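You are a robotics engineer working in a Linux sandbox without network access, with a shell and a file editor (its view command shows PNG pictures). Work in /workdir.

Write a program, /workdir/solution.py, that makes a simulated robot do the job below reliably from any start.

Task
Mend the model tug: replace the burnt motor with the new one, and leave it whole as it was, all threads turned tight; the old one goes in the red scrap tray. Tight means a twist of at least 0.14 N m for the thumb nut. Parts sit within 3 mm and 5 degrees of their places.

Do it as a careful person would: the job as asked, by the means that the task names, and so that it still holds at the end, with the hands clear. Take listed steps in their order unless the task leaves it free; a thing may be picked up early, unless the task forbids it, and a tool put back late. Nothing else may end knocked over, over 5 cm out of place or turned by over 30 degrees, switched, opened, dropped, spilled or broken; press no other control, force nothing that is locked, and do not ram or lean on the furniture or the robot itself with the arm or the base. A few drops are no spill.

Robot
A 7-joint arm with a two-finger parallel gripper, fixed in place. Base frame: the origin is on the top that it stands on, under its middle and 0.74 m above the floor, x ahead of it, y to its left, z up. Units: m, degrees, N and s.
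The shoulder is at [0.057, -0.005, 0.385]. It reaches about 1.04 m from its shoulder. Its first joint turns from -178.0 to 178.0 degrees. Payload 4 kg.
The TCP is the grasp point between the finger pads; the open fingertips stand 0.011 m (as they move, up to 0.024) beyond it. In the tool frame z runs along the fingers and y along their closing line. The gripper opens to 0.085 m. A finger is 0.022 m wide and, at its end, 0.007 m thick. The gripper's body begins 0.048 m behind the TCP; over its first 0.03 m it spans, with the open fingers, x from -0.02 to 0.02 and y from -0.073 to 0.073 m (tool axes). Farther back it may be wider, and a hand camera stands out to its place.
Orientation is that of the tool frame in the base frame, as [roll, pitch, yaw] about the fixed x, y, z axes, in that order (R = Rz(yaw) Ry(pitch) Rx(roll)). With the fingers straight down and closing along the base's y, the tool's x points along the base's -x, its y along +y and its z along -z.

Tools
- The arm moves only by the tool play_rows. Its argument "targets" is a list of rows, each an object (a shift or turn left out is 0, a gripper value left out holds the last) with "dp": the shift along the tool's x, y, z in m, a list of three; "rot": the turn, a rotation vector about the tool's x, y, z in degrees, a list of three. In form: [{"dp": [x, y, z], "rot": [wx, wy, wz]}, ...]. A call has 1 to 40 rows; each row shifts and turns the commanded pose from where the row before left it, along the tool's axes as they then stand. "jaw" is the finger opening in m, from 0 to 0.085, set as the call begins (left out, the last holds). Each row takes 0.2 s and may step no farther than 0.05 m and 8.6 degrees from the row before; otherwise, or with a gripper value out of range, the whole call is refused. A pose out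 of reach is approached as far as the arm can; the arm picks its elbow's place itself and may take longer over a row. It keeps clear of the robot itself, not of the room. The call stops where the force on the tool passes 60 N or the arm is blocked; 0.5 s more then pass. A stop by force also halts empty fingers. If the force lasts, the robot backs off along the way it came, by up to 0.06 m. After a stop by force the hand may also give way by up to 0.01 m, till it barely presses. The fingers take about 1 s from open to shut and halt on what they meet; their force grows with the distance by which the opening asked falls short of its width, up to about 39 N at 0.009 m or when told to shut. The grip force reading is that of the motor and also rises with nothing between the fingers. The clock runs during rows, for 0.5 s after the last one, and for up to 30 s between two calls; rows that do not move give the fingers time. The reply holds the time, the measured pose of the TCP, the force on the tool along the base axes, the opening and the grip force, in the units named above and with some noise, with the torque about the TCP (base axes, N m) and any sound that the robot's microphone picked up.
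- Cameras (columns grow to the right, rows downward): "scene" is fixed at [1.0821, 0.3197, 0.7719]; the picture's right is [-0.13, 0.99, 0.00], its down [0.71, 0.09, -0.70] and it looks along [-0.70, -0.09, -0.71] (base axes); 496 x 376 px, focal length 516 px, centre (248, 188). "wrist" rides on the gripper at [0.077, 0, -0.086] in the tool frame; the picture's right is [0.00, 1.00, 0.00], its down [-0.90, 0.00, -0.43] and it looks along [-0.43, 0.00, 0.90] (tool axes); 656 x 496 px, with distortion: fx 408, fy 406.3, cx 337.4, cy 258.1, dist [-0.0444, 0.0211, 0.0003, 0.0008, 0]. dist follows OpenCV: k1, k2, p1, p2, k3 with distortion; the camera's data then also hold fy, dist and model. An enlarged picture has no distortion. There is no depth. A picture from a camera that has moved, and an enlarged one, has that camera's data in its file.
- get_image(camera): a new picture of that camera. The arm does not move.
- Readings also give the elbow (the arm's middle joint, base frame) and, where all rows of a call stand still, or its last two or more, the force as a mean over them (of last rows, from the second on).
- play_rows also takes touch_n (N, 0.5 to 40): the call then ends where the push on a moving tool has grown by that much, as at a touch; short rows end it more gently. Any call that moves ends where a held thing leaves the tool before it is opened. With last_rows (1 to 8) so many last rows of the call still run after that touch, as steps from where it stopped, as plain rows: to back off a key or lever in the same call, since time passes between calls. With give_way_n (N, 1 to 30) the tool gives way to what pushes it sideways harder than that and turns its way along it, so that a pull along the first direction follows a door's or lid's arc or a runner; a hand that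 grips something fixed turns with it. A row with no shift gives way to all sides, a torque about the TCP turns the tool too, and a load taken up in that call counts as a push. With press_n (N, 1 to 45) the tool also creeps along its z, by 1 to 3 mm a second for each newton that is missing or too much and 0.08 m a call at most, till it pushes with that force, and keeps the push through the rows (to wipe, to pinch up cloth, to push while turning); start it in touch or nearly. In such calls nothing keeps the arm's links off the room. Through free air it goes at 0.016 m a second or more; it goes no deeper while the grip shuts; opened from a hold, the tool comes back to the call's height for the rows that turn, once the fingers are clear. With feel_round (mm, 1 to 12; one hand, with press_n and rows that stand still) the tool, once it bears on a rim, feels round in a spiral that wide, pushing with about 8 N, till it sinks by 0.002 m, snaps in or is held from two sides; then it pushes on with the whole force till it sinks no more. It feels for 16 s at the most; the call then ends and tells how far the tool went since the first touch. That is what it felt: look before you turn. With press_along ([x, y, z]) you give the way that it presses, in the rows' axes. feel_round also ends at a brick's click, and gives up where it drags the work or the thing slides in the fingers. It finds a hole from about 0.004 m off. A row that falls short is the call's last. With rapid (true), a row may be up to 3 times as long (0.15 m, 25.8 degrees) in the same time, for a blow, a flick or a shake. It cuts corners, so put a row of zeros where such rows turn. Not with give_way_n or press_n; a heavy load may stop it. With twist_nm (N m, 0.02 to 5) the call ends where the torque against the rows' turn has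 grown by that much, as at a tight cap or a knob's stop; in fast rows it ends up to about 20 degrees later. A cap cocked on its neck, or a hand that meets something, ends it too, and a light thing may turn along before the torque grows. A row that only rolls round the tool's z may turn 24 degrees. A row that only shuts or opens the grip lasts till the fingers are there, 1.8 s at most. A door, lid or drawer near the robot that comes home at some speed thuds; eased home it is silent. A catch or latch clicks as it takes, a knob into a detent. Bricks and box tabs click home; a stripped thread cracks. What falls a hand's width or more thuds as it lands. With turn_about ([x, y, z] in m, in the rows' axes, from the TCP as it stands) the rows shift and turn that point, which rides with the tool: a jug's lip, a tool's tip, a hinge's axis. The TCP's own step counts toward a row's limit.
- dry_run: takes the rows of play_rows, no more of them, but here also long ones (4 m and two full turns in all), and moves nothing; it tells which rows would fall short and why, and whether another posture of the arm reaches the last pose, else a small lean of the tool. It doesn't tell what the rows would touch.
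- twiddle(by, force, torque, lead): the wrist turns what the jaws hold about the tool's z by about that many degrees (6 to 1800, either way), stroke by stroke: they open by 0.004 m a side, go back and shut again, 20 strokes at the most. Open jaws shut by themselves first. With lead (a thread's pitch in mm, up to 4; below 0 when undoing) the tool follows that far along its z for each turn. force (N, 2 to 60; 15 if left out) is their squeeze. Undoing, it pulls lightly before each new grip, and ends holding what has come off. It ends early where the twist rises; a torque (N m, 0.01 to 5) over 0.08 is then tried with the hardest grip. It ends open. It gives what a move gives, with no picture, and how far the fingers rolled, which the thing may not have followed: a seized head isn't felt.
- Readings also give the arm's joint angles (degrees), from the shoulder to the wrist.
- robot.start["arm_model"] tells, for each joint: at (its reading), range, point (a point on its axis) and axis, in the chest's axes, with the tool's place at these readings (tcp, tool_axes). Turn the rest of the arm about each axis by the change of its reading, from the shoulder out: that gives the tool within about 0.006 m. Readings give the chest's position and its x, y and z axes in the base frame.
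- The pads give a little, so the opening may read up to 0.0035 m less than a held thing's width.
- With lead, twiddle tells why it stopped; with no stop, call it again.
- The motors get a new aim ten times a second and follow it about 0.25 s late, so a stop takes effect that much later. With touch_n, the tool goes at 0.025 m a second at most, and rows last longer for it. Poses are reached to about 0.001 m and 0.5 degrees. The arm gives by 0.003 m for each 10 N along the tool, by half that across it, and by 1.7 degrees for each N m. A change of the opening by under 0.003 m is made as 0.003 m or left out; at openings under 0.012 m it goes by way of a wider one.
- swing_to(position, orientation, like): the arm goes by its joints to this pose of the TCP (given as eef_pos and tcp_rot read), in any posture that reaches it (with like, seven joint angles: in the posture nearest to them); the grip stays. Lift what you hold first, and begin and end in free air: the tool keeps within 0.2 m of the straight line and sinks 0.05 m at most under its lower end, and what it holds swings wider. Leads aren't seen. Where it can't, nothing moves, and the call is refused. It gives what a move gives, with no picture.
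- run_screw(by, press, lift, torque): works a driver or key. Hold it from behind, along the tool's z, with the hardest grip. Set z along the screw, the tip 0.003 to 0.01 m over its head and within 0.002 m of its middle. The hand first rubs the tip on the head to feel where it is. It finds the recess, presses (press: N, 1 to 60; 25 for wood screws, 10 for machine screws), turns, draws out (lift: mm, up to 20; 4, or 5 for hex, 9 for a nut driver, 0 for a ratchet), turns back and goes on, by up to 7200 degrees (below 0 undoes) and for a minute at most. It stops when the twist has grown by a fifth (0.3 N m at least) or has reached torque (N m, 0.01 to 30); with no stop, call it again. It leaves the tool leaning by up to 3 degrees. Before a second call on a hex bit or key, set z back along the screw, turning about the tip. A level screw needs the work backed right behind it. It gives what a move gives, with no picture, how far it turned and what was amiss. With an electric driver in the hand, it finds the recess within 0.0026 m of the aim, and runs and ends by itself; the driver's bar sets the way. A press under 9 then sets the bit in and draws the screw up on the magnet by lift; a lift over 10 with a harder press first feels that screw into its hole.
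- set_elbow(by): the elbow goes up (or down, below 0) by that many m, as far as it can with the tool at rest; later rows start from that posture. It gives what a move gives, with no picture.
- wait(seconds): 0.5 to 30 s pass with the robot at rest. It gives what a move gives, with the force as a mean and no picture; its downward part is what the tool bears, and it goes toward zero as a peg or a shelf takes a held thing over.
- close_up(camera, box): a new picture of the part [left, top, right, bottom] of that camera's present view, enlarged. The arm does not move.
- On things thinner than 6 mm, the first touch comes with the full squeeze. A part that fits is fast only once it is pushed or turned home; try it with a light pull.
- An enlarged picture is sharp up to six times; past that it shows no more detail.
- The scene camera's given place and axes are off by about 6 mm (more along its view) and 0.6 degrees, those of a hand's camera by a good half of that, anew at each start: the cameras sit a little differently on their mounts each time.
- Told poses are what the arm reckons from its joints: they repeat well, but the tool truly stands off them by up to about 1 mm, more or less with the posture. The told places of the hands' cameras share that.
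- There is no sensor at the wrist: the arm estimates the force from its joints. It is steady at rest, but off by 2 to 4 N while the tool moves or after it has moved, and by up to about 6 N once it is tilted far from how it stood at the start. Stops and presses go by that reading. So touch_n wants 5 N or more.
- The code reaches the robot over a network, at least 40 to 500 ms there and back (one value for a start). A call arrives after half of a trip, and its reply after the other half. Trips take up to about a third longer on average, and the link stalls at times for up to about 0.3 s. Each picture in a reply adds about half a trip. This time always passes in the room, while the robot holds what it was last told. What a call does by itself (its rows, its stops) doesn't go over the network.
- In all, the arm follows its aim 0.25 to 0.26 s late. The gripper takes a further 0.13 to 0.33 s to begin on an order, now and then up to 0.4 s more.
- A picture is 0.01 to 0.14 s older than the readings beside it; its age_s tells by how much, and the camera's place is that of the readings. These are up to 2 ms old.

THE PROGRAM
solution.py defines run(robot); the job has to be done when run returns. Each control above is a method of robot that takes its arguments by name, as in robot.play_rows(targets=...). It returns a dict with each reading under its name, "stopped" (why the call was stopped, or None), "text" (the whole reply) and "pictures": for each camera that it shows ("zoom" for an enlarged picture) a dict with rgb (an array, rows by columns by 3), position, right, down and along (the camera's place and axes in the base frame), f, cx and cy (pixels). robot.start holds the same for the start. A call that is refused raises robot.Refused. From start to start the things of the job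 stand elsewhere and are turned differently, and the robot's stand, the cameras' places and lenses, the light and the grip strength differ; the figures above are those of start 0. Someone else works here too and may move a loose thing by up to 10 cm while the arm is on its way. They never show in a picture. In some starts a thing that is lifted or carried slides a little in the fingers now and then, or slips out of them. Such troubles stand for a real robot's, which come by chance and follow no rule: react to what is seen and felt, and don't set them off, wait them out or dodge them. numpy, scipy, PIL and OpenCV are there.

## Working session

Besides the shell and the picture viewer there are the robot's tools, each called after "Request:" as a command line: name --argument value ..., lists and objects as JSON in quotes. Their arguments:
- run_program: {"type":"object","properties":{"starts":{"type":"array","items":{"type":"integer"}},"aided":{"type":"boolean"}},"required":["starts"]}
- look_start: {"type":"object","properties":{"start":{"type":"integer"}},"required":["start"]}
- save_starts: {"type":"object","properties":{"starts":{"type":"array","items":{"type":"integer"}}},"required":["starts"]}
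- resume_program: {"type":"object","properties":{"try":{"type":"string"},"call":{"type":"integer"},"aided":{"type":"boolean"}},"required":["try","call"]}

Start 0 reads:
t: 0.0
eef_pos: [0.5365, 0.0251, 0.3711]
tcp_rot: [-180.0, 0.1, -179.9]
wrist_force: [0.0, -0.1, 0.2]
moment: [0.02, 0.0, -0.01]
opening: 0.0852
grip_force: 0.0
joint angles: [-29.7, 35.7, -58.0, 80.1, 30.1, 80.4, 151.9]
elbow: [0.265, -0.1268, 0.73]
chest position: [-0.0001, -0.0, 0.385]
chest axes: [[1.0, 0.0002, 0.0], [-0.0002, 1.0, 0.0], [0.0, 0.0, 1.0]]
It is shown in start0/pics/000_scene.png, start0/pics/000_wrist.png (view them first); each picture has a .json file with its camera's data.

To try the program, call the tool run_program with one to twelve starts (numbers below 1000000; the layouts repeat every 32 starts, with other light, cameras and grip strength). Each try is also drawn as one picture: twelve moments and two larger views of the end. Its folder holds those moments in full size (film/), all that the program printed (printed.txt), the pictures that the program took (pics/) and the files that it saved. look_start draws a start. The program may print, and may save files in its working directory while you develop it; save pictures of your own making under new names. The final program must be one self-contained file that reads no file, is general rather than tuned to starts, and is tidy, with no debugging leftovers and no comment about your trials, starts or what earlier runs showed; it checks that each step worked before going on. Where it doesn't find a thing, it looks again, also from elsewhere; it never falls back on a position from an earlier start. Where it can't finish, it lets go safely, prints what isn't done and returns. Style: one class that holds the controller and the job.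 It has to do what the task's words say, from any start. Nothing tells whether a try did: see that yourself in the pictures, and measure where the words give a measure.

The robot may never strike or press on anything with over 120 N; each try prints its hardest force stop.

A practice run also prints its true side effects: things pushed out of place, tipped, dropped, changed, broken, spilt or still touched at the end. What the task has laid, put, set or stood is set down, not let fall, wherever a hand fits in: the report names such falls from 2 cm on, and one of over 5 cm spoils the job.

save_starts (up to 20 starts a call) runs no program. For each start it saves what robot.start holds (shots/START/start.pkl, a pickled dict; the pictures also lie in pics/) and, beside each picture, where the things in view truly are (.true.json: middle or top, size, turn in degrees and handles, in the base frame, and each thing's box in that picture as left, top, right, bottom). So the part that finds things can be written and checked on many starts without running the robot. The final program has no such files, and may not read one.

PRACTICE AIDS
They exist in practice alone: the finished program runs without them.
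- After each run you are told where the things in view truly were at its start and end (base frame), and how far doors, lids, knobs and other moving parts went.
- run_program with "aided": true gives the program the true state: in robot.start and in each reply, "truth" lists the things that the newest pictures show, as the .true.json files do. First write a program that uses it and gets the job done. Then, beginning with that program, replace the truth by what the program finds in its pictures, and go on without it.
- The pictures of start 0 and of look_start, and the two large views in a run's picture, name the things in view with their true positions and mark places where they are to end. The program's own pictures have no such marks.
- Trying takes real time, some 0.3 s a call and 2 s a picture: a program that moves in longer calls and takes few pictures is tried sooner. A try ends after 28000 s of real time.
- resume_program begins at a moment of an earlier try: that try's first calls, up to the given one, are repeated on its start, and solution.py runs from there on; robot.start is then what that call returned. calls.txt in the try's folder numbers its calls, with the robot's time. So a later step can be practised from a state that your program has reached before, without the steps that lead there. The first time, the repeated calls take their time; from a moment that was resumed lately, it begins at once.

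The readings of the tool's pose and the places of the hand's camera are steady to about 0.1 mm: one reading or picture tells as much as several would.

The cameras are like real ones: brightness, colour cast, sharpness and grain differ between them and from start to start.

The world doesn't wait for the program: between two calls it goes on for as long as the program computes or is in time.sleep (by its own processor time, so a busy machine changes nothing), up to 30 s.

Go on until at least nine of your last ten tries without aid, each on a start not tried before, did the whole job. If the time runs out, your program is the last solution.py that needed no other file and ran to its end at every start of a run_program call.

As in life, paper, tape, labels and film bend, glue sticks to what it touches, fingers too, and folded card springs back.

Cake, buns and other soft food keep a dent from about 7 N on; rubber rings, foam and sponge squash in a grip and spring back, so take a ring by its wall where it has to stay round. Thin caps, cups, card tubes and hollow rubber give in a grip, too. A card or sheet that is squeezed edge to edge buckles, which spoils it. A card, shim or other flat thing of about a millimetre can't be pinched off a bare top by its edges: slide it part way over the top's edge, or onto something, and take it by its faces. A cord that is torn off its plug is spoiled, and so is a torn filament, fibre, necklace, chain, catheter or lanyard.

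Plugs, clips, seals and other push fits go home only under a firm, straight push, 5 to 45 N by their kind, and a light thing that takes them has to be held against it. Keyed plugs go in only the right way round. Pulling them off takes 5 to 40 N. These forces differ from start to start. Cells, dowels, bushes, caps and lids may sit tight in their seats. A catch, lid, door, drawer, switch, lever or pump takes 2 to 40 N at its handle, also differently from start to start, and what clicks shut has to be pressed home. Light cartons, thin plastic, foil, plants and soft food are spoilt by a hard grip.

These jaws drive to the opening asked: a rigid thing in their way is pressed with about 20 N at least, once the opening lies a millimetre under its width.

```bash
cd /workdir; ls -laR . | head -50; cat start0/pics/*.json; nproc; free -g; python3 -c "import cv2, numpy, scipy; print(cv2.__version__, numpy.__version__, scipy.__version__)"; pip list 2>/dev/null
```

```text
.:
total 16
drwxr-xr-x  4 agent agent 4096 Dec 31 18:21 .
drwxr-xr-x 22 root  root  4096 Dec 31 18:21 ..
drwxr-xr-x  2 agent agent 4096 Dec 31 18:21 pics
drwxr-xr-x  3 agent agent 4096 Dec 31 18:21 start0

./pics:
total 8
drwxr-xr-x 2 agent agent 4096 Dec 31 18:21 .
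drwxr-xr-x 4 agent agent 4096 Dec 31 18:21 ..

./start0:
total 12
drwxr-xr-x 3 agent agent 4096 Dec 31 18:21 .
drwxr-xr-x 4 agent agent 4096 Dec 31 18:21 ..
drwxr-xr-x 2 agent agent 4096 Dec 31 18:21 pics

./start0/pics:
total 792
drwxr-xr-x 2 agent agent   4096 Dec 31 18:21 .
drwxr-xr-x 3 agent agent   4096 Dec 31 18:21 ..
-rw-r--r-- 1 agent agent    196 Jan  1  1970 000_scene.json
-rw-r--r-- 1 agent agent 349816 Jan  1  1970 000_scene.png
-rw-r--r-- 1 agent agent    273 Jan  1  1970 000_wrist.json
-rw-r--r-- 1 agent agent 441452 Jan  1  1970 000_wrist.png
{"position": [1.0821, 0.3197, 0.7719], "right": [-0.1263, 0.992, 0.0], "down": [0.7055, 0.0898, -0.703], "along": [-0.6973, -0.0888, -0.7112], "f": 516.5, "cx": 248.0, "cy": 188.0, "age_s": 0.137}{"position": [0.4594, 0.0247, 0.4575], "right": [-0.001, 1.0, -0.001], "down": [0.9026, 0.0014, 0.4306], "along": [0.4306, -0.0005, -0.9026], "f": 408.0, "cx": 337.4, "cy": 258.1, "fy": 406.3, "dist": [-0.0444, 0.0211, 0.0003, 0.0008, 0], "model": "radial", "age_s": 0.134}2
               total        used        free      shared  buff/cache   available
Mem:               3           0           3           0           0           3
Swap:              0           0           0
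4.12.0 2.3.5 1.16.1
```

View /workdir/start0/pics/000_scene.png

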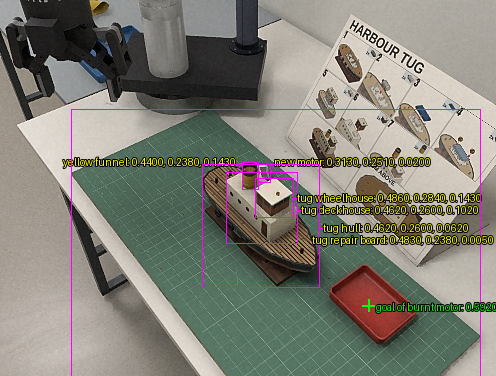

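View /workdir/start0/pics/000_wrist.png

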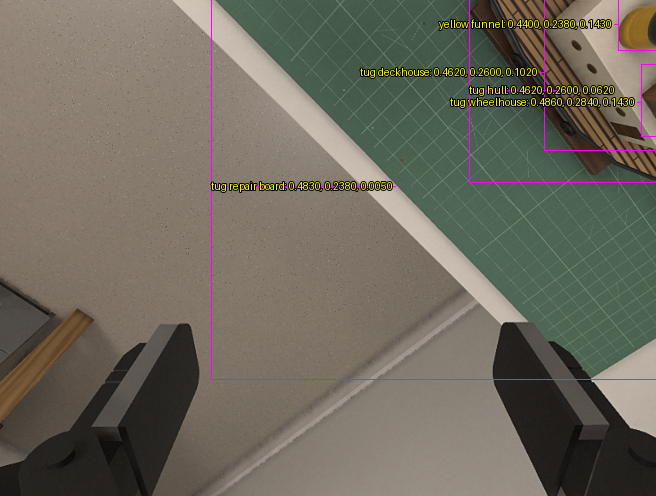

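Request:
save_starts --starts '[0,1,2,3,4,5,6,7,8,9,10,11,12,13,14,15,16,17,18,19]'

```text
shots/0: start.pkl, pics/000_scene.true.json, pics/000_wrist.true.json
shots/1: start.pkl, pics/000_scene.true.json, pics/000_wrist.true.json
shots/2: start.pkl, pics/000_scene.true.json, pics/000_wrist.true.json
shots/3: start.pkl, pics/000_scene.true.json, pics/000_wrist.true.json
shots/4: start.pkl, pics/000_scene.true.json, pics/000_wrist.true.json
shots/5: start.pkl, pics/000_scene.true.json, pics/000_wrist.true.json
shots/6: start.pkl, pics/000_scene.true.json, pics/000_wrist.true.json
shots/7: start.pkl, pics/000_scene.true.json, pics/000_wrist.true.json
shots/8: start.pkl, pics/000_scene.true.json, pics/000_wrist.true.json
shots/9: start.pkl, pics/000_scene.true.json, pics/000_wrist.true.json
shots/10: start.pkl, pics/000_scene.true.json, pics/000_wrist.true.json
shots/11: start.pkl, pics/000_scene.true.json, pics/000_wrist.true.json
shots/12: start.pkl, pics/000_scene.true.json, pics/000_wrist.true.json
shots/13: start.pkl, pics/000_scene.true.json, pics/000_wrist.true.json
shots/14: start.pkl, pics/000_scene.true.json, pics/000_wrist.true.json
shots/15: start.pkl, pics/000_scene.true.json, pics/000_wrist.true.json
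shots/16: start.pkl, pics/000_scene.true.json, pics/000_wrist.true.json
shots/17: start.pkl, pics/000_scene.true.json, pics/000_wrist.true.json
shots/18: start.pkl, pics/000_scene.true.json, pics/000_wrist.true.json
shots/19: start.pkl, pics/000_scene.true.json, pics/000_wrist.true.json
```

Request:
look_start --start 1

```text
t: 0.0
eef_pos: [0.4827, 0.2493, 0.3867]
tcp_rot: [-180.0, 0.0, 179.9]
wrist_force: [0.2, 0.0, 0.1]
moment: [-0.02, 0.05, -0.02]
opening: 0.0853
grip_force: 0.0
joint angles: [14.9, 28.3, -25.8, 75.7, 12.1, 78.7, 139.7]
elbow: [0.2521, 0.045, 0.757]
chest position: [0.0001, 0.0001, 0.385]
chest axes: [[1.0, -0.0004, 0.0], [0.0004, 1.0, 0.0], [0.0, 0.0, 1.0]]
pictures: runs/002_start1/pics/000_scene.png, runs/002_start1/pics/000_wrist.png
```

```bash
cd /workdir; ls shots/0 shots/0/pics; cat shots/0/pics/*.true.json; python3 -c "
import pickle
d=pickle.load(open('shots/0/start.pkl','rb'))
for k,v in d.items():
    if k!='pictures': print(k, v)
for k,v in d['pictures'].items():
    print(k, {a:(b if a!='rgb' else b.shape) for a,b in v.items()})
"
```

```text
shots/0:
pics
start.pkl

shots/0/pics:
000_scene.json
000_scene.png
000_scene.true.json
000_wrist.json
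000_wrist.png
000_wrist.true.json
{"time_s": 0.0, "things": [{"name": "new motor", "centre": [0.313, 0.251, 0.02], "size": [0.051, 0.024, 0.02], "yaw": -167.0, "tilt": 0, "foot_top_z": [0.01, 0.03], "box": [258, 164, 270, 182]}, {"name": "tug deckhouse", "centre": [0.462, 0.26, 0.102], "size": [0.127, 0.058, 0.06], "yaw": 45.0, "tilt": 0, "foot_top_z": [0.072, 0.132], "box": [226, 172, 297, 243]}, {"name": "tug wheelhouse", "centre": [0.486, 0.284, 0.143], "size": [0.046, 0.044, 0.04], "yaw": 45.0, "tilt": 0, "foot_top_z": [0.123, 0.163], "box": [255, 178, 293, 217]}, {"name": "yellow funnel", "centre": [0.44, 0.238, 0.143], "size": [0.028, 0.027, 0.04], "yaw": 45.0, "tilt": 0, "foot_top_z": [0.123, 0.163], "box": [242, 162, 258, 189]}, {"name": "tug tray", "top": [0.592, 0.461, 0.014], "size": [0.114, 0.084], "yaw": 45.0}, {"name": "tug hull", "centre": [0.462, 0.26, 0.062], "size": [0.29, 0.116, 0.104], "yaw": 45.0, "tilt": 0, "foot_top_z": [0.01, 0.114], "box": [202, 164, 319, 287]}, {"name": "tug repair board", "centre": [0.483, 0.238, 0.005], "size": [0.76, 0.36, 0.01], "yaw": 45.0, "tilt": 0, "foot_top_z": [0.0, 0.01], "box": [71, 109, 480, 376]}]}{"time_s": 0.0, "things": [{"name": "new motor", "centre": [0.313, 0.251, 0.02], "size": [0.051, 0.024, 0.02], "yaw": -167.0, "tilt": 0, "foot_top_z": [0.01, 0.03]}, {"name": "tug deckhouse", "centre": [0.462, 0.26, 0.102], "size": [0.127, 0.058, 0.06], "yaw": 45.0, "tilt": 0, "foot_top_z": [0.072, 0.132], "box": [544, -2, 679, 150]}, {"name": "tug wheelhouse", "centre": [0.486, 0.284, 0.143], "size": [0.046, 0.044, 0.04], "yaw": 45.0, "tilt": 0, "foot_top_z": [0.123, 0.163], "box": [641, 64, 679, 136]}, {"name": "yellow funnel", "centre": [0.44, 0.238, 0.143], "size": [0.028, 0.027, 0.04], "yaw": 45.0, "tilt": 0, "foot_top_z":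 [0.123, 0.163], "box": [618, -1, 679, 50]}, {"name": "tug tray", "top": [0.592, 0.461, 0.014], "size": [0.114, 0.084], "yaw": 45.0}, {"name": "tug hull", "centre": [0.462, 0.26, 0.062], "size": [0.29, 0.116, 0.104], "yaw": 45.0, "tilt": 0, "foot_top_z": [0.01, 0.114], "box": [469, -3, 679, 182]}, {"name": "tug repair board", "centre": [0.483, 0.238, 0.005], "size": [0.76, 0.36, 0.01], "yaw": 45.0, "tilt": 0, "foot_top_z": [0.0, 0.01], "box": [211, -2, 679, 379]}]}stopped None
text t: 0.0
eef_pos: [0.5365, 0.0251, 0.3711]
tcp_rot: [-180.0, 0.1, -179.9]
wrist_force: [0.0, -0.1, 0.2]
moment: [0.02, 0.0, -0.01]
opening: 0.0852
grip_force: 0.0
joint angles: [-29.7, 35.7, -58.0, 80.1, 30.1, 80.4, 151.9]
elbow: [0.265, -0.1268, 0.73]
chest position: [-0.0001, -0.0, 0.385]
chest axes: [[1.0, 0.0002, 0.0], [-0.0002, 1.0, 0.0], [0.0, 0.0, 1.0]]
t 0.0
eef_pos [0.5365, 0.0251, 0.3711]
tcp_rot [-180.0, 0.1, -179.9]
wrist_force [0.0, -0.1, 0.2]
moment [0.02, 0.0, -0.01]
opening 0.0852
grip_force 0.0
joint angles [-29.7, 35.7, -58.0, 80.1, 30.1, 80.4, 151.9]
elbow [0.265, -0.1268, 0.73]
chest position [-0.0001, -0.0, 0.385]
chest axes [[1.0, 0.0002, 0.0], [-0.0002, 1.0, 0.0], [0.0, 0.0, 1.0]]
arm_model {'at': [-29.73, 35.7, -58.01, 80.13, 30.14, 80.43, 151.86], 'range': [[-175.0, 175.0], [-126.0, 126.0], [-175.0, 175.0], [2.0, 145.0], [-175.0, 175.0], [-117.0, 117.0], [-175.0, 175.0]], 'point': [[0.06, 0.0, -0.1283], [0.0573, -0.0047, 0.0], [0.1608, -0.0711, 0.1709], [0.2652, -0.1268, 0.3449], [0.4443, -0.0246, 0.3136], [0.5363, 0.0249, 0.2961], [0.5364, 0.025, 0.1286]], 'axis': [[0.0, 0.0, 1.0], [0.4958, 0.8684, 0.0], [-0.5067, 0.2893, -0.8121], [-0.3355, 0.8016, 0.4949], [-0.8693, -0.4658, 0.1653], [-0.4724, 0.8814, -0.0003], [-0.0009, -0.0001, 1.0]], 'slides': [False, False, False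, False, False, False, False], 'tcp': [0.5365, 0.0251, -0.0134], 'tool_axes': [[-1.0, -0.0008, -0.0009], [-0.0008, 1.0, 0.0001], [0.0009, 0.0001, -1.0]]}
scene {'position': array([1.0821, 0.3197, 0.7719]), 'right': array([-0.1263,  0.992 ,  0.    ]), 'down': array([ 0.7055,  0.0898, -0.703 ]), 'along': array([-0.6973, -0.0888, -0.7112]), 'f': 516.5, 'cx': 248.0, 'cy': 188.0, 'age_s': 0.137, 'rgb': (376, 496, 3)}
wrist {'position': array([0.4594, 0.0247, 0.4575]), 'right': array([-0.001,  1.   , -0.001]), 'down': array([0.9026, 0.0014, 0.4306]), 'along': array([ 4.306e-01, -5.000e-04, -9.026e-01]), 'f': 408.0, 'cx': 337.4, 'cy': 258.1, 'fy': 406.3, 'dist': array([-0.0444,  0.0211,  0.0003,  0.0008,  0.    ]), 'model': 'radial', 'age_s': 0.134, 'rgb': (496, 656, 3)}
```

Request:
save_starts --starts '[20,21,22,23,24,25,26,27,28,29,30,31]'

```text
shots/20: start.pkl, pics/000_scene.true.json, pics/000_wrist.true.json
shots/21: start.pkl, pics/000_scene.true.json, pics/000_wrist.true.json
shots/22: start.pkl, pics/000_scene.true.json, pics/000_wrist.true.json
shots/23: start.pkl, pics/000_scene.true.json, pics/000_wrist.true.json
shots/24: start.pkl, pics/000_scene.true.json, pics/000_wrist.true.json
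shots/25: start.pkl, pics/000_scene.true.json, pics/000_wrist.true.json
shots/26: start.pkl, pics/000_scene.true.json, pics/000_wrist.true.json
shots/27: start.pkl, pics/000_scene.true.json, pics/000_wrist.true.json
shots/28: start.pkl, pics/000_scene.true.json, pics/000_wrist.true.json
shots/29: start.pkl, pics/000_scene.true.json, pics/000_wrist.true.json
shots/30: start.pkl, pics/000_scene.true.json, pics/000_wrist.true.json
shots/31: start.pkl, pics/000_scene.true.json, pics/000_wrist.true.json
```

View /workdir/runs/002_start1/pics/000_scene.png

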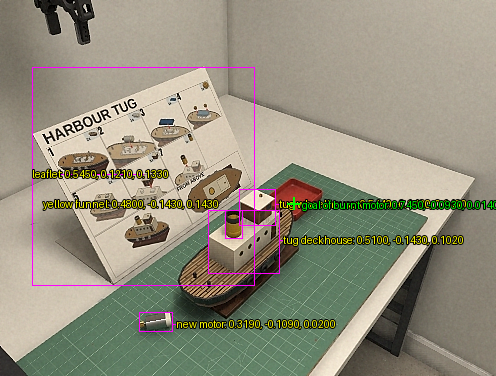

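View /workdir/runs/002_start1/pics/000_wrist.png

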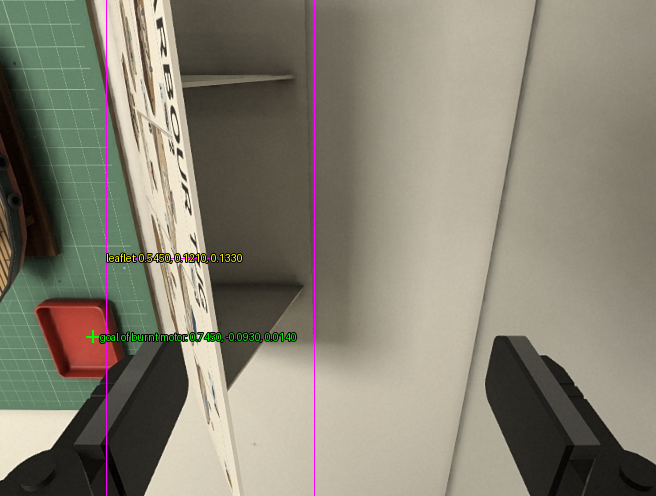

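```bash
cd /workdir; mkdir -p tools view; cat > tools/mont.py <<'E'
import pickle, numpy as np, cv2, json
for b in range(2):
    ims=[]
    for s in range(b*16,b*16+16):
        d=pickle.load(open(f'shots/{s}/start.pkl','rb'))
        im=d['pictures']['scene']['rgb'][...,::-1].copy()
        im=cv2.resize(im,(496,376))
        cv2.putText(im,str(s),(5,25),0,0.9,(0,0,255),2)
        ims.append(im)
    cv2.imwrite(f'view/m{b}.png',np.vstack([np.hstack(ims[i*4:i*4+4]) for i in range(4)]))
for s in range(32):
    d=pickle.load(open(f'shots/{s}/start.pkl','rb'))
    t=json.load(open(f'shots/{s}/pics/000_scene.true.json'))['things']
    T={x['name']:x for x in t}
    h=T['tug hull']; c=np.array(h['centre']); a=np.radians(h['yaw']); R=np.array([[np.cos(a),-np.sin(a),0],[np.sin(a),np.cos(a),0],[0,0,1]])
    print(s,'hull',h['centre'],h['yaw'],h['size'],'eef',d['eef_pos'],d['tcp_rot'], 'chest', d['chest position'],'cam',d['pictures']['scene']['position'], d['pictures']['scene']['f'], d['pictures']['scene']['rgb'].shape)
    for x in t:
        if x['name']=='tug hull': continue
        p=np.array(x.get('centre',x.get('top')))
        q=R.T@(p-c); q[2]=p[2]
        print('     ',x['name'],q.round(3),x['size'],round((x['yaw']-h['yaw']+180)%360-180))
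E
python3 tools/mont.py
```

```text
0 hull [0.462, 0.26, 0.062] 45.0 [0.29, 0.116, 0.104] eef [0.5365, 0.0251, 0.3711] [-180.0, 0.1, -179.9] chest [-0.0001, -0.0, 0.385] cam [1.0821 0.3197 0.7719] 516.5 (376, 496, 3)
      new motor [-0.112  0.099  0.02 ] [0.051, 0.024, 0.02] 148
      tug deckhouse [0.    0.    0.102] [0.127, 0.058, 0.06] 0
      tug wheelhouse [0.034 0.    0.143] [0.046, 0.044, 0.04] 0
      yellow funnel [-0.031 -0.     0.143] [0.028, 0.027, 0.04] 0
      tug tray [0.234 0.05  0.014] [0.114, 0.084] 0
      tug repair board [-0.001 -0.03   0.005] [0.76, 0.36, 0.01] 0Traceback (most recent call last):
  File "/workdir/tools/mont.py", line 15, in <module>
    h=T['tug hull']; c=np.array(h['centre']); a=np.radians(h['yaw']); R=np.array([[np.cos(a),-np.sin(a),0],[np.sin(a),np.cos(a),0],[0,0,1]])
      ~^^^^^^^^^^^^
KeyError: 'tug hull'
```

View /workdir/view/m0.png

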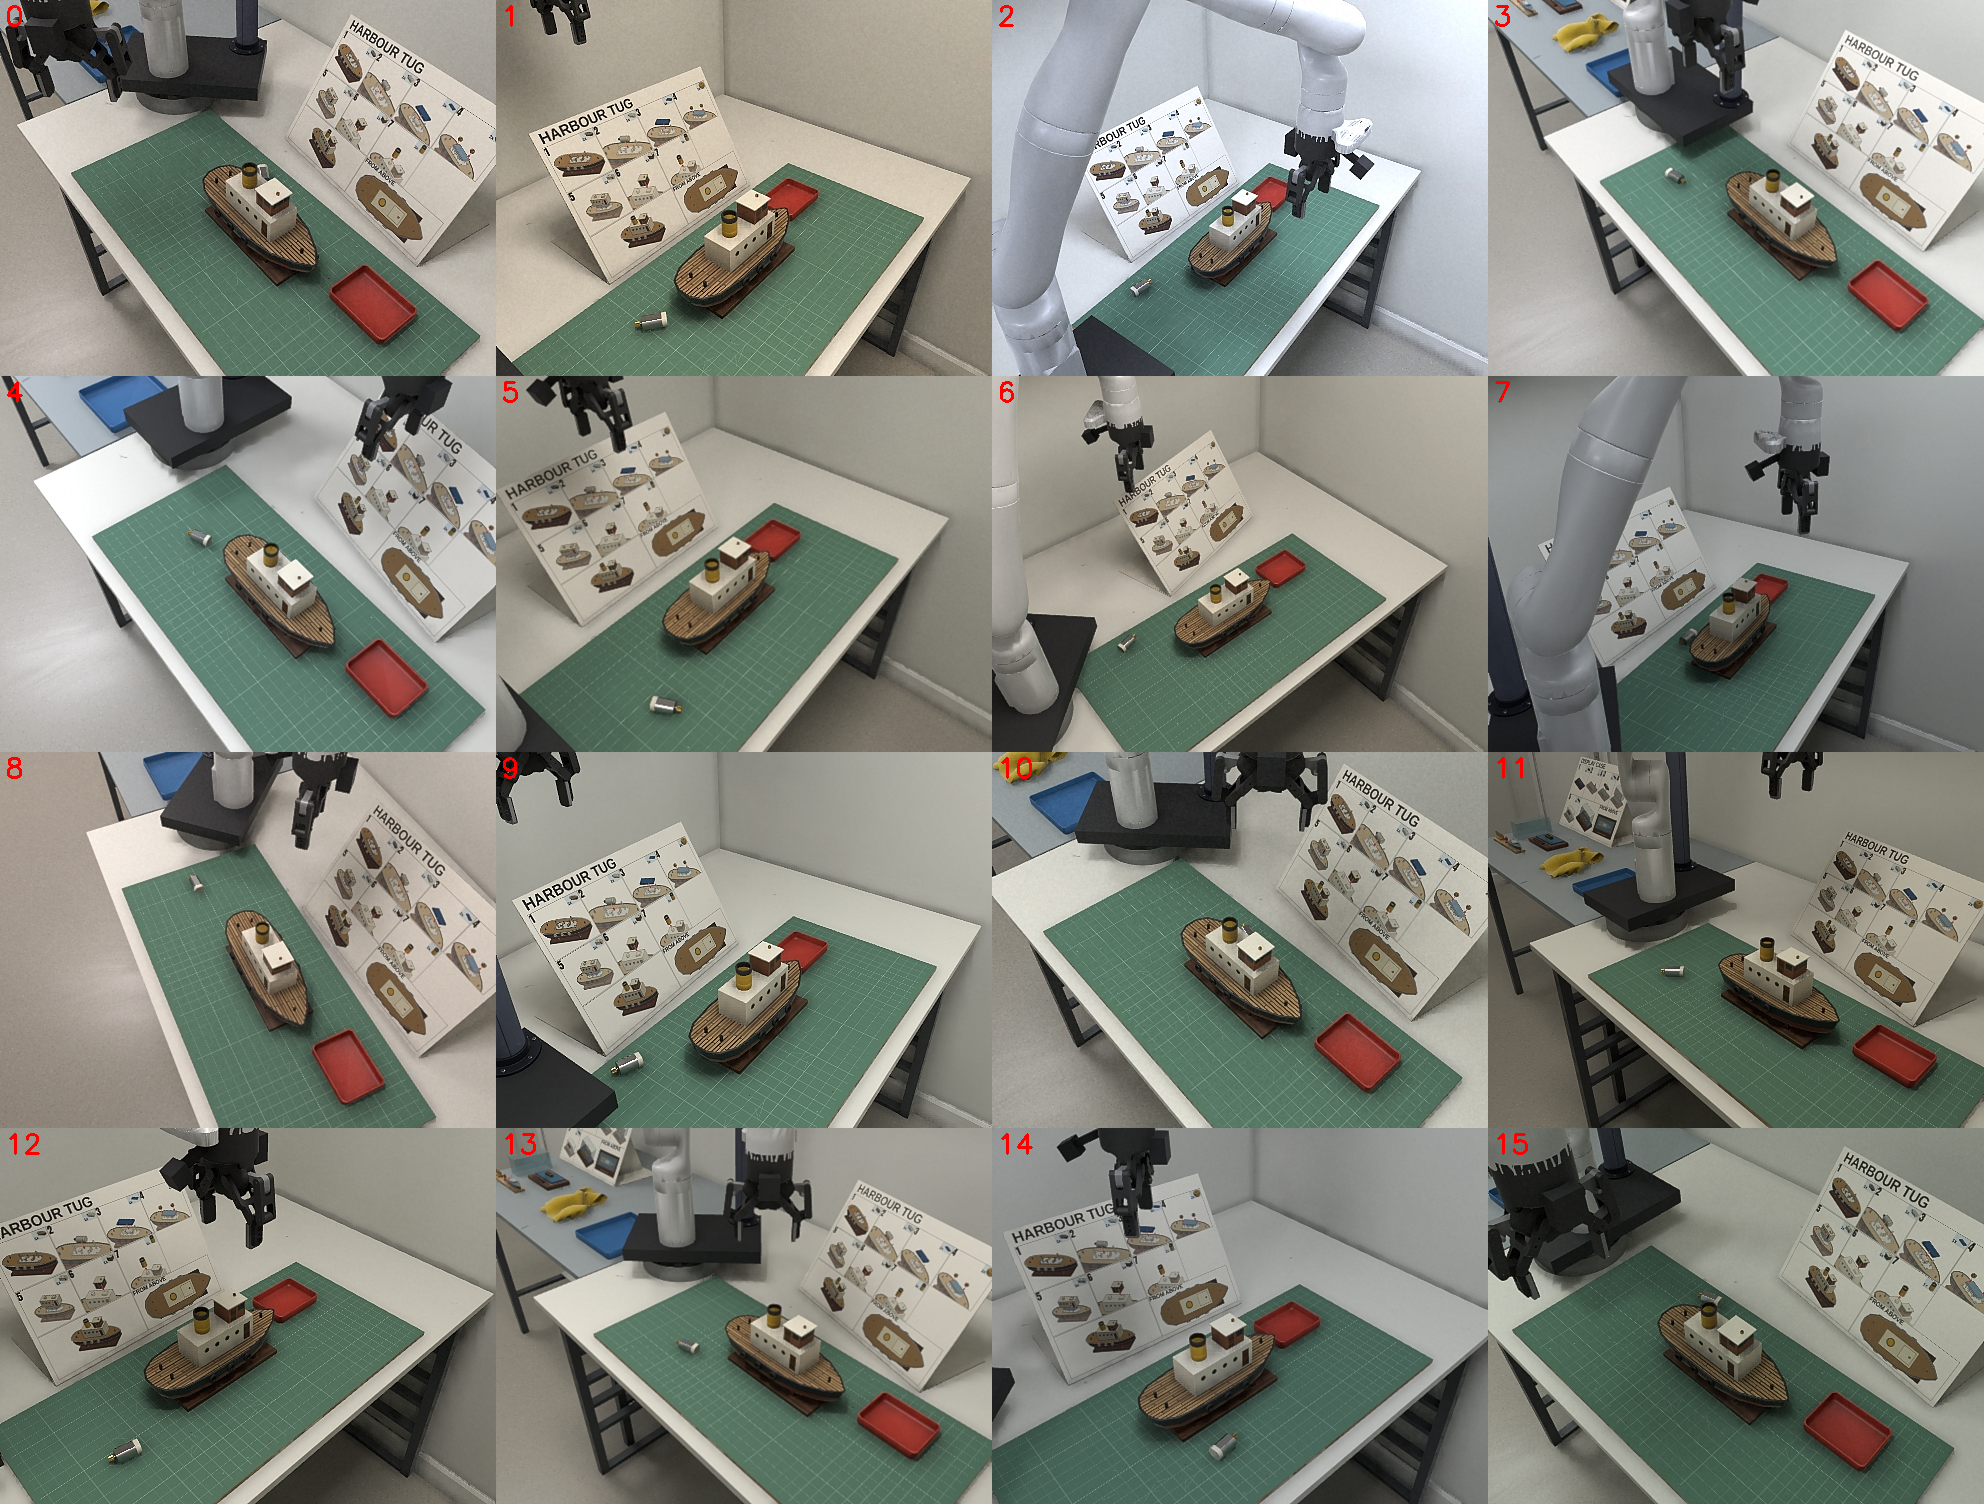

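View /workdir/view/m1.png

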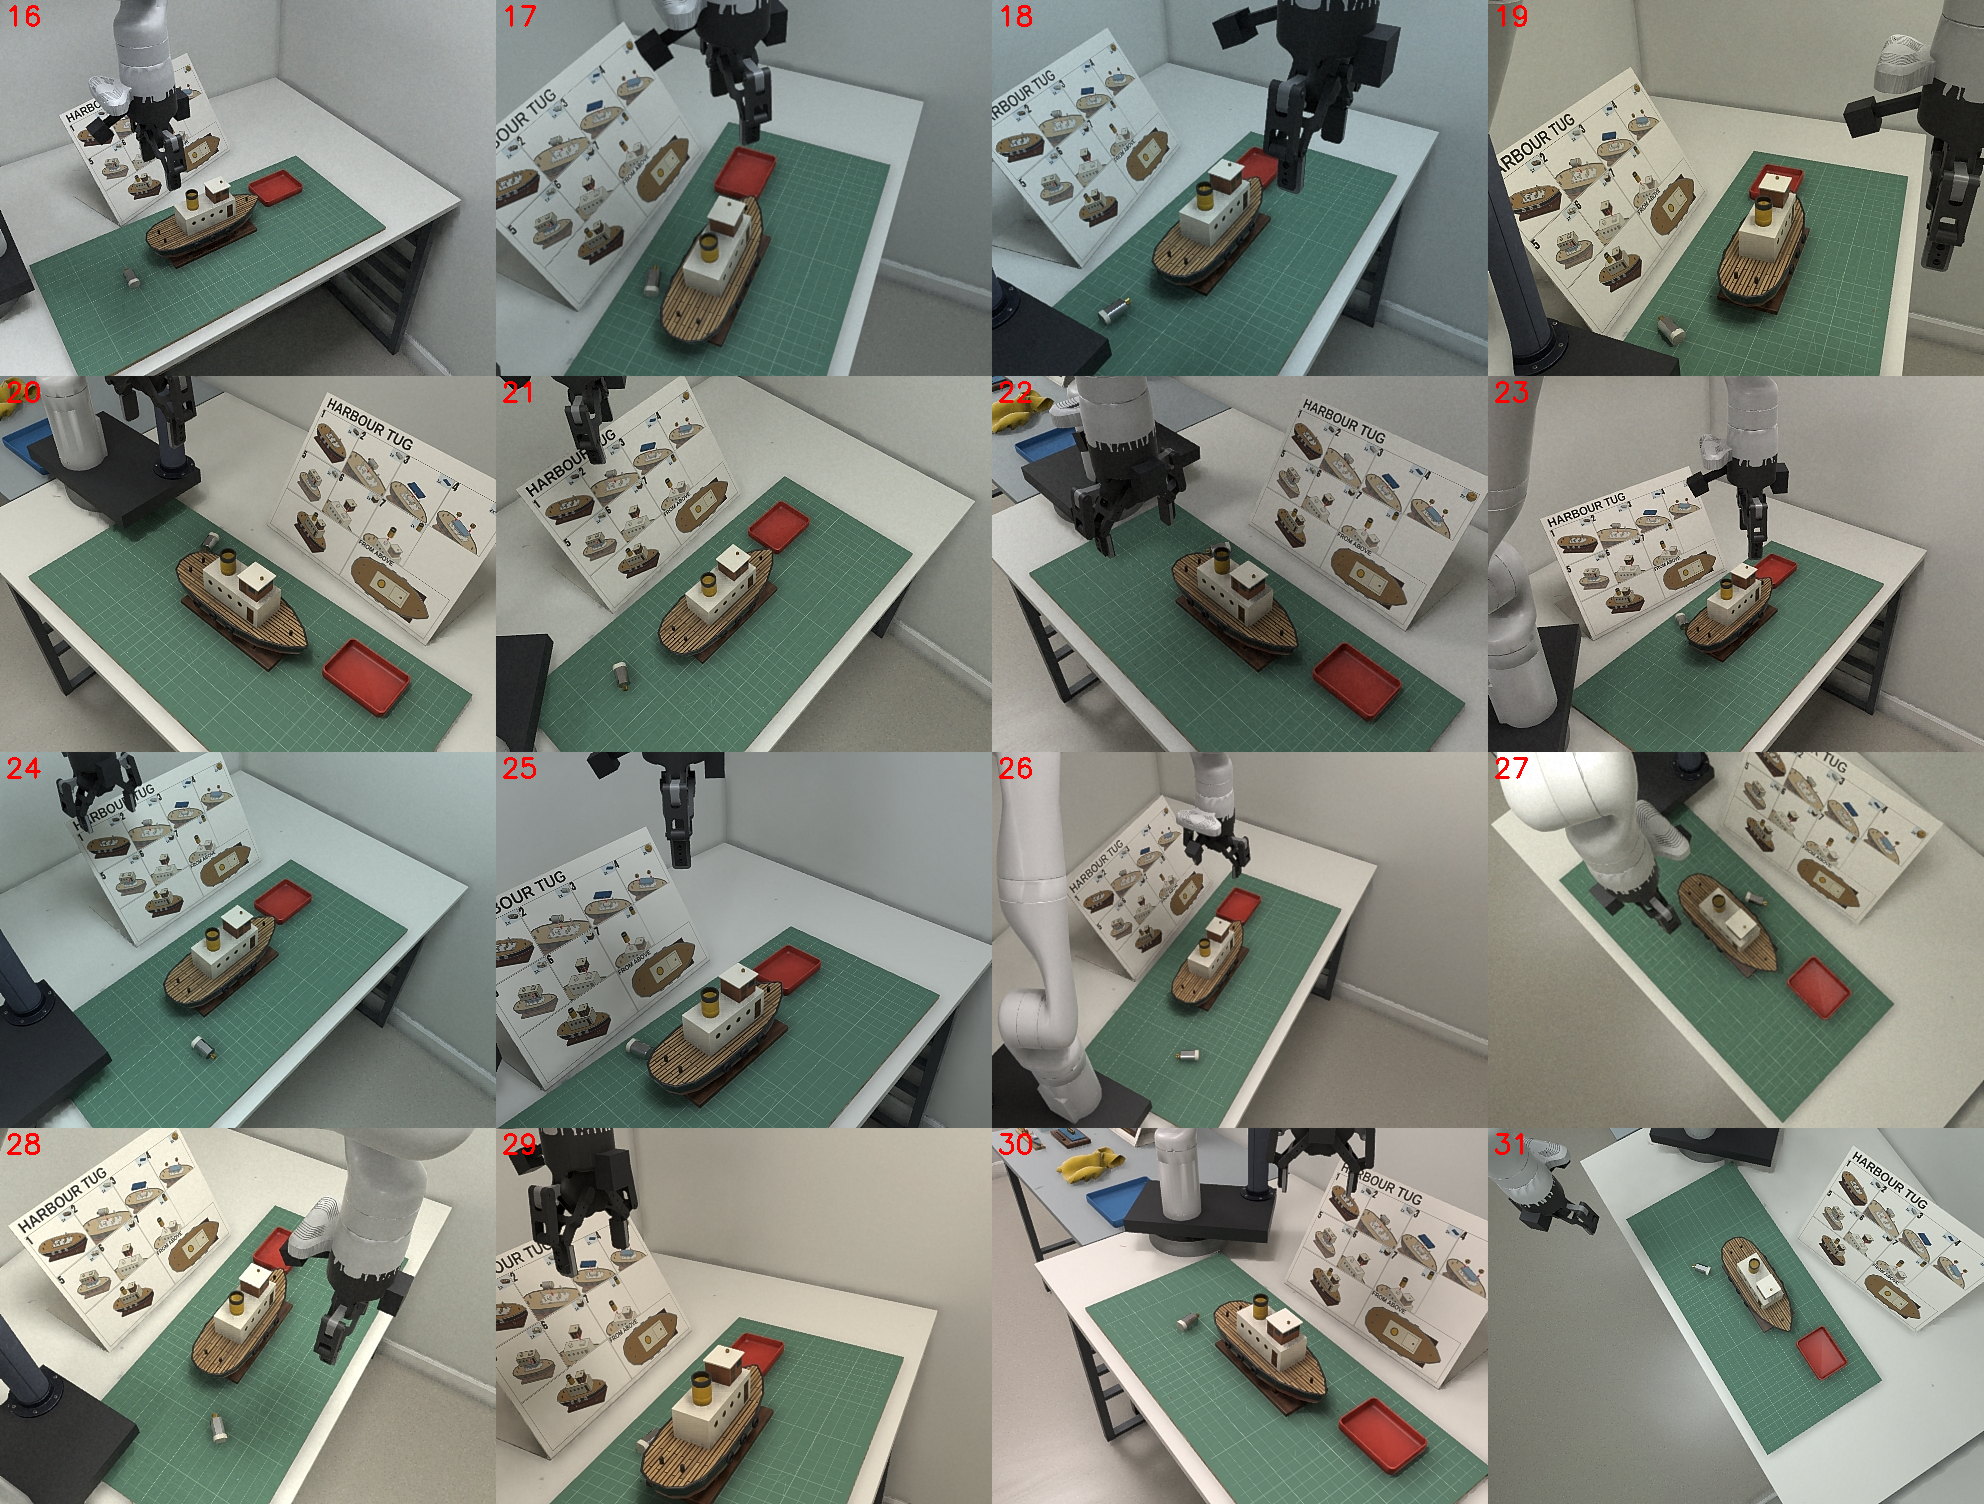

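```bash
cd /workdir; cat > tools/tab.py <<'E'
import pickle, numpy as np, cv2, json
for s in range(32):
    d=pickle.load(open(f'shots/{s}/start.pkl','rb'))
    t=json.load(open(f'shots/{s}/pics/000_scene.true.json'))['things']+json.load(open(f'shots/{s}/pics/000_wrist.true.json'))['things']
    T={x['name']:x for x in t}
    h=T['tug deckhouse']; c=np.array(h['centre']); a=np.radians(h['yaw']); R=np.array([[np.cos(a),-np.sin(a),0],[np.sin(a),np.cos(a),0],[0,0,1]])
    b=R.T@(-c)
    print(s,'dh',h['centre'],h['yaw'],'base in tug',b[:2].round(3),'eef',d['eef_pos'],d['tcp_rot'][2], 'ch', d['chest position'][2], 'j',np.round(d['joint angles']).astype(int).tolist())
    o=''
    for x in T.values():
        if x['name'] in('tug hull','tug deckhouse','tug wheelhouse','yellow funnel') and s>1: continue
        p=np.array(x.get('centre',x.get('top')))
        q=R.T@(p-c); q[2]=p[2]
        o+=f" | {x['name']} {q.round(3)} {round((x['yaw']-h['yaw']+180)%360-180)}"+(str(x['size']) if s<3 else '')
    print('    ',o)
E
python3 tools/tab.py
cat > solution.py <<'E'
import numpy as np
def run(robot):
    r=robot.close_up(camera='scene',box=[20,60,260,290])
    r=robot.close_up(camera='scene',box=[40,130,130,200])
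    r=robot.close_up(camera='scene',box=[90,110,180,180])
    r=robot.close_up(camera='scene',box=[140,80,230,150])
    r=robot.close_up(camera='scene',box=[70,170,180,260])
    r=robot.close_up(camera='scene',box=[150,140,250,230])
    r=robot.close_up(camera='scene',box=[170,180,310,320])
    r=robot.close_up(camera='scene',box=[125,295,185,345])
    print({k:v for k,v in r.items() if k!='pictures'})
    print({k:{a:(b if a!='rgb' else b.shape) for a,b in v.items()} for k,v in r['pictures'].items()})
    print([a for a in dir(robot) if not a.startswith('_')])
E
```

```text
0 dh [0.462, 0.26, 0.102] 45.0 base in tug [-0.511  0.143] eef [0.5365, 0.0251, 0.3711] -179.9 ch 0.385 j [-30, 36, -58, 80, 30, 80, 152]
      | new motor [-0.112  0.099  0.02 ] 148[0.051, 0.024, 0.02] | tug deckhouse [0.    0.    0.102] 0[0.127, 0.058, 0.06] | tug wheelhouse [0.034 0.    0.143] 0[0.046, 0.044, 0.04] | yellow funnel [-0.031 -0.     0.143] 0[0.028, 0.027, 0.04] | tug tray [0.234 0.05  0.014] 0[0.114, 0.084] | tug hull [0.    0.    0.062] 0[0.29, 0.116, 0.104] | tug repair board [-0.001 -0.03   0.005] 0[0.76, 0.36, 0.01]
1 dh [0.51, -0.143, 0.102] 0.0 base in tug [-0.51   0.143] eef [0.4827, 0.2493, 0.3867] 179.9 ch 0.385 j [15, 28, -26, 76, 12, 79, 140]
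      | new motor [-0.191  0.034  0.02 ] -37[0.051, 0.024, 0.02] | tug deckhouse [0.    0.    0.102] 0[0.127, 0.058, 0.06] | tug wheelhouse [0.034 0.    0.143] 0[0.046, 0.044, 0.04] | yellow funnel [-0.03   0.     0.143] 0[0.028, 0.027, 0.04] | tug tray [0.235 0.05  0.014] 0[0.114, 0.084] | leaflet [0.035 0.264 0.133] 0[0.42, 0.193, 0.265]
2 dh [0.057, -0.51, 0.102] -90.0 base in tug [-0.51  -0.057] eef [-0.1691, -0.4277, 0.3264] -179.9 ch 0.3849 j [-116, 28, 4, 85, -2, 67, -60]
      | new motor [-0.222  0.098  0.02 ] 172[0.051, 0.024, 0.02] | tug tray [0.235 0.05  0.014] 0[0.114, 0.084] | tug repair board [-0.    -0.03   0.005] 0[0.76, 0.36, 0.01]
3 dh [0.093, 0.51, 0.102] 90.0 base in tug [-0.51   0.093] eef [0.1895, 0.4189, 0.3903] -180.0 ch 0.3847 j [68, 19, -6, 86, 2, 75, 105]
      | new motor [-0.268 -0.071  0.02 ] -168 | tug tray [0.235 0.05  0.014] 0 | tug repair board [ 0.    -0.03   0.005] 0
4 dh [0.51, -0.143, 0.102] 0.0 base in tug [-0.51   0.143] eef [0.5424, 0.0284, 0.3589] -180.0 ch 0.3849 j [-27, 35, -53, 80, 28, 78, 153]
      | new motor [-0.229 -0.031  0.02 ] 24 | tug tray [0.235 0.05  0.014] 0 | leaflet [0.049 0.309 0.133] -9 | tug repair board [ 0.    -0.03   0.005] 0 | red scrap tray [0.235 0.05  0.021] 0
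5 dh [0.51, -0.043, 0.102] 0.0 base in tug [-0.51   0.043] eef [0.4392, 0.1562, 0.36] 179.9 ch 0.385 j [-12, 23, -49, 95, 18, 70, 140]
      | new motor [-0.233 -0.072  0.02 ] 117 | tug tray [0.235 0.05  0.014] 0 | leaflet [-0.002  0.293  0.133] 1 | tug repair board [ 0.    -0.03   0.005] 0
6 dh [0.426, 0.295, 0.102] 45.0 base in tug [-0.51   0.093] eef [0.215, 0.4067, 0.3753] 180.0 ch 0.3849 j [65, 19, -6, 89, 2, 72, 109]
      | new motor [-0.228  0.107  0.02 ] -166 | tug tray [0.235 0.049 0.014] 0 | leaflet [0.122 0.33  0.133] 17
7 dh [0.391, 0.33, 0.102] 45.0 base in tug [-0.51   0.043] eef [0.4842, 0.2462, 0.3558] -179.9 ch 0.3847 j [16, 29, -22, 80, 11, 73, 141]
      | new motor [-0.043  0.107  0.02 ] -4 | tug tray [0.235 0.05  0.014] 0 | tug repair board [-0.    -0.03   0.005] 0 | red scrap tray [0.235 0.05  0.021] 0
8 dh [0.295, -0.426, 0.102] -45.0 base in tug [-0.51   0.093] eef [0.3237, -0.3265, 0.3671] -180.0 ch 0.3847 j [-49, 17, 3, 93, -1, 70, -128]
      | new motor [-0.311 -0.041  0.02 ] 1 | tug tray [0.235 0.049 0.014] 0 | leaflet [0.059 0.269 0.133] 4 | tug repair board [ 0.001 -0.03   0.005] 0
9 dh [0.143, 0.51, 0.102] 90.0 base in tug [-0.51   0.143] eef [-0.1313, 0.3519, 0.4087] -180.0 ch 0.3847 j [80, 21, -54, 90, 17, 78, 44]
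      | new motor [-0.208  0.11   0.02 ] -20 | tug tray [0.235 0.05  0.014] 0 | leaflet [-0.003  0.275  0.133] 4
10 dh [0.462, 0.26, 0.102] 45.0 base in tug [-0.511  0.143] eef [0.4574, 0.2935, 0.3824] 179.9 ch 0.385 j [28, 27, -14, 76, 6, 77, 138]
      | new motor [-0.088  0.096  0.02 ] -17 | tug tray [0.234 0.05  0.014] 0 | tug repair board [-0.001 -0.03   0.005] 0 | leaflet [0.064 0.308 0.133] -9 | red scrap tray [0.234 0.05  0.021] 0
11 dh [0.51, -0.043, 0.102] 0.0 base in tug [-0.51   0.043] eef [0.4099, 0.0866, 0.4137] 179.9 ch 0.3848 j [-42, 24, -79, 95, 24, 80, 140]
      | new motor [-0.246 -0.072  0.02 ] 44 | tug tray [0.235 0.05  0.014] 0 | leaflet [0.034 0.311 0.133] -15
12 dh [0.51, -0.143, 0.102] 0.0 base in tug [-0.51   0.143] eef [0.4843, -0.2186, 0.3524] -179.8 ch 0.3848 j [-7, 27, 31, 85, -14, 72, -140]
      | new motor [-0.237 -0.051  0.02 ] -11 | tug tray [0.235 0.05  0.014] 0 | tug repair board [ 0.    -0.03   0.005] 0 | leaflet [-0.037  0.271  0.133] 1 | red scrap tray [0.235 0.05  0.021] 0
13 dh [0.462, 0.26, 0.102] 45.0 base in tug [-0.511  0.143] eef [0.4229, 0.2193, 0.3068] 180.0 ch 0.385 j [12, 24, -27, 99, 12, 60, 137]
      | new motor [-0.194 -0.09   0.02 ] 17 | tug tray [0.234 0.05  0.014] 0 | tug repair board [-0.001 -0.03   0.005] 0 | leaflet [0.032 0.312 0.133] -14 | red scrap tray [0.234 0.05  0.021] 0
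14 dh [0.462, 0.26, 0.102] 45.0 base in tug [-0.511  0.143] eef [0.3594, 0.2886, 0.3533] 179.9 ch 0.3848 j [39, 18, -7, 96, 2, 67, 134]
      | new motor [-0.064 -0.103  0.02 ] -173 | tug tray [0.234 0.05  0.014] 0 | leaflet [0.028 0.296 0.133] -3 | tug repair board [-0.001 -0.03   0.005] 0 | red scrap tray [0.234 0.05  0.021] 0
15 dh [0.51, -0.043, 0.102] 0.0 base in tug [-0.51   0.043] eef [0.4809, -0.2534, 0.3883] -180.0 ch 0.3847 j [-12, 27, 31, 77, -14, 79, -137]
      | new motor [-0.148  0.112  0.02 ] 14 | tug tray [0.235 0.05  0.014] 0 | tug repair board [ 0.    -0.03   0.005] 0
16 dh [0.51, -0.143, 0.102] 0.0 base in tug [-0.51   0.143] eef [0.3537, -0.3078, 0.3878] 180.0 ch 0.3847 j [-45, 17, 2, 89, -1, 74, -133]
      | new motor [-0.205 -0.021  0.02 ] -92 | tug tray [0.235 0.05  0.014] 0 | tug repair board [ 0.    -0.03   0.005] 0
17 dh [0.462, 0.26, 0.102] 45.0 base in tug [-0.511  0.143] eef [0.4862, 0.2425, 0.383] 179.8 ch 0.3848 j [14, 28, -26, 76, 12, 78, 140]
      | new motor [-0.047  0.101  0.02 ] -160 | tug tray [0.234 0.05  0.014] 0 | tug repair board [-0.001 -0.03   0.005] 0 | leaflet [0.078 0.274 0.133] -4 | red scrap tray [0.234 0.05  0.021] 0
18 dh [0.093, 0.51, 0.102] 90.0 base in tug [-0.51   0.093] eef [0.3311, 0.3189, 0.3932] 180.0 ch 0.3849 j [46, 16, -4, 90, 1, 74, 129]
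      | new motor [-0.208  0.052  0.02 ] 167 | tug tray [0.235 0.05  0.014] 0
19 dh [0.143, 0.51, 0.102] 90.0 base in tug [-0.51   0.143] eef [0.3693, 0.2856, 0.3106] -180.0 ch 0.3847 j [36, 21, -9, 99, 4, 60, 134]
      | new motor [-0.193  0.092  0.02 ] -121 | tug repair board [ 0.    -0.03   0.005] 0
20 dh [0.093, 0.51, 0.102] 90.0 base in tug [-0.51   0.093] eef [0.1574, 0.4135, 0.4045] 180.0 ch 0.3848 j [74, 17, -3, 87, 1, 76, 102]
      | new motor [-0.179  0.091  0.02 ] 108 | tug tray [0.235 0.05  0.014] 0 | tug repair board [ 0.    -0.03   0.005] 0
21 dh [0.426, 0.295, 0.102] 45.0 base in tug [-0.51   0.093] eef [0.2687, 0.3726, 0.3978] -180.0 ch 0.3848 j [57, 17, -5, 88, 2, 75, 118]
      | new motor [-0.227  0.039  0.02 ] 64 | tug tray [0.235 0.049 0.014] 0 | leaflet [0.052 0.276 0.133] 4 | tug repair board [ 0.001 -0.03   0.005] 0
22 dh [0.51, -0.043, 0.102] 0.0 base in tug [-0.51   0.043] eef [0.5034, -0.206, 0.3157] 179.9 ch 0.3848 j [-4, 31, 34, 86, -18, 68, -139]
      | new motor [-0.16   0.104  0.02 ] 61 | tug tray [0.235 0.05  0.014] 0 | tug repair board [ 0.    -0.03   0.005] 0 | red scrap tray [0.235 0.05  0.021] 0
23 dh [0.462, 0.26, 0.102] 45.0 base in tug [-0.511  0.143] eef [0.4575, 0.0457, 0.3918] 180.0 ch 0.3849 j [-37, 25, -64, 92, 23, 77, 150]
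      | new motor [-0.069  0.102  0.02 ] 59 | tug tray [0.234 0.05  0.014] 0 | tug repair board [-0.001 -0.03   0.005] 0
24 dh [0.093, 0.51, 0.102] 90.0 base in tug [-0.51   0.093] eef [-0.1483, 0.4593, 0.3098] 180.0 ch 0.3848 j [100, 33, -23, 82, 14, 68, 55]
      | new motor [-0.156 -0.105  0.02 ] 93 | tug tray [0.235 0.05  0.014] 0 | leaflet [0.116 0.299 0.133] 1 | tug repair board [ 0.    -0.03   0.005] 0
25 dh [0.462, 0.26, 0.102] 45.0 base in tug [-0.511  0.143] eef [0.4168, 0.2471, 0.4002] 179.9 ch 0.3847 j [18, 20, -23, 85, 8, 77, 138]
      | new motor [-0.096  0.1    0.02 ] 103 | tug tray [0.234 0.05  0.014] 0 | tug repair board [-0.001 -0.03   0.005] 0 | leaflet [-0.045  0.279  0.133] 6
26 dh [0.51, -0.043, 0.102] 0.0 base in tug [-0.51   0.043] eef [0.541, -0.047, 0.3487] 179.9 ch 0.3848 j [25, 32, 50, 84, -25, 76, -153]
      | new motor [-0.237 -0.07   0.02 ] -61 | tug tray [0.235 0.05  0.014] 0 | tug repair board [ 0.    -0.03   0.005] 0 | leaflet [0.094 0.265 0.133] 2 | red scrap tray [0.235 0.05  0.021] 0
27 dh [0.143, 0.51, 0.102] 90.0 base in tug [-0.51   0.143] eef [0.2648, 0.458, 0.3443] 180.0 ch 0.3849 j [67, 29, 2, 80, -1, 72, 115]
      | new motor [-0.009  0.096  0.02 ] -155 | tug tray [0.235 0.05  0.014] 0 | tug repair board [ 0.    -0.03   0.005] 0
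28 dh [0.143, 0.51, 0.102] 90.0 base in tug [-0.51   0.143] eef [0.3589, 0.4078, 0.3086] -180.0 ch 0.3849 j [47, 32, -11, 82, 6, 66, 121]
      | new motor [-0.203 -0.068  0.02 ] -134 | tug repair board [ 0.    -0.03   0.005] 0
29 dh [0.143, 0.51, 0.102] 90.0 base in tug [-0.51   0.143] eef [0.0347, 0.4313, 0.3396] 180.0 ch 0.3847 j [89, 21, -6, 94, 2, 66, 85]
      | new motor [-0.036  0.089  0.02 ] 171 | tug tray [0.235 0.05  0.014] 0 | leaflet [0.083 0.312 0.133] 1 | tug repair board [ 0.    -0.03   0.005] 0
30 dh [0.462, 0.26, 0.102] 45.0 base in tug [-0.511  0.143] eef [0.4432, 0.3154, 0.3835] 180.0 ch 0.3849 j [35, 27, -7, 76, 3, 78, 138]
      | new motor [-0.197 -0.054  0.02 ] -79 | tug tray [0.234 0.05  0.014] 0 | tug repair board [-0.001 -0.03   0.005] 0 | leaflet [0.007 0.307 0.133] 3 | red scrap tray [0.234 0.05  0.021] 0
31 dh [0.462, 0.26, 0.102] 45.0 base in tug [-0.511  0.143] eef [0.5031, -0.131, 0.3288] 180.0 ch 0.3848 j [18, 32, 55, 91, -27, 72, -138]
      | new motor [-0.134 -0.102  0.02 ] 39 | tug tray [0.234 0.05  0.014] 0
```

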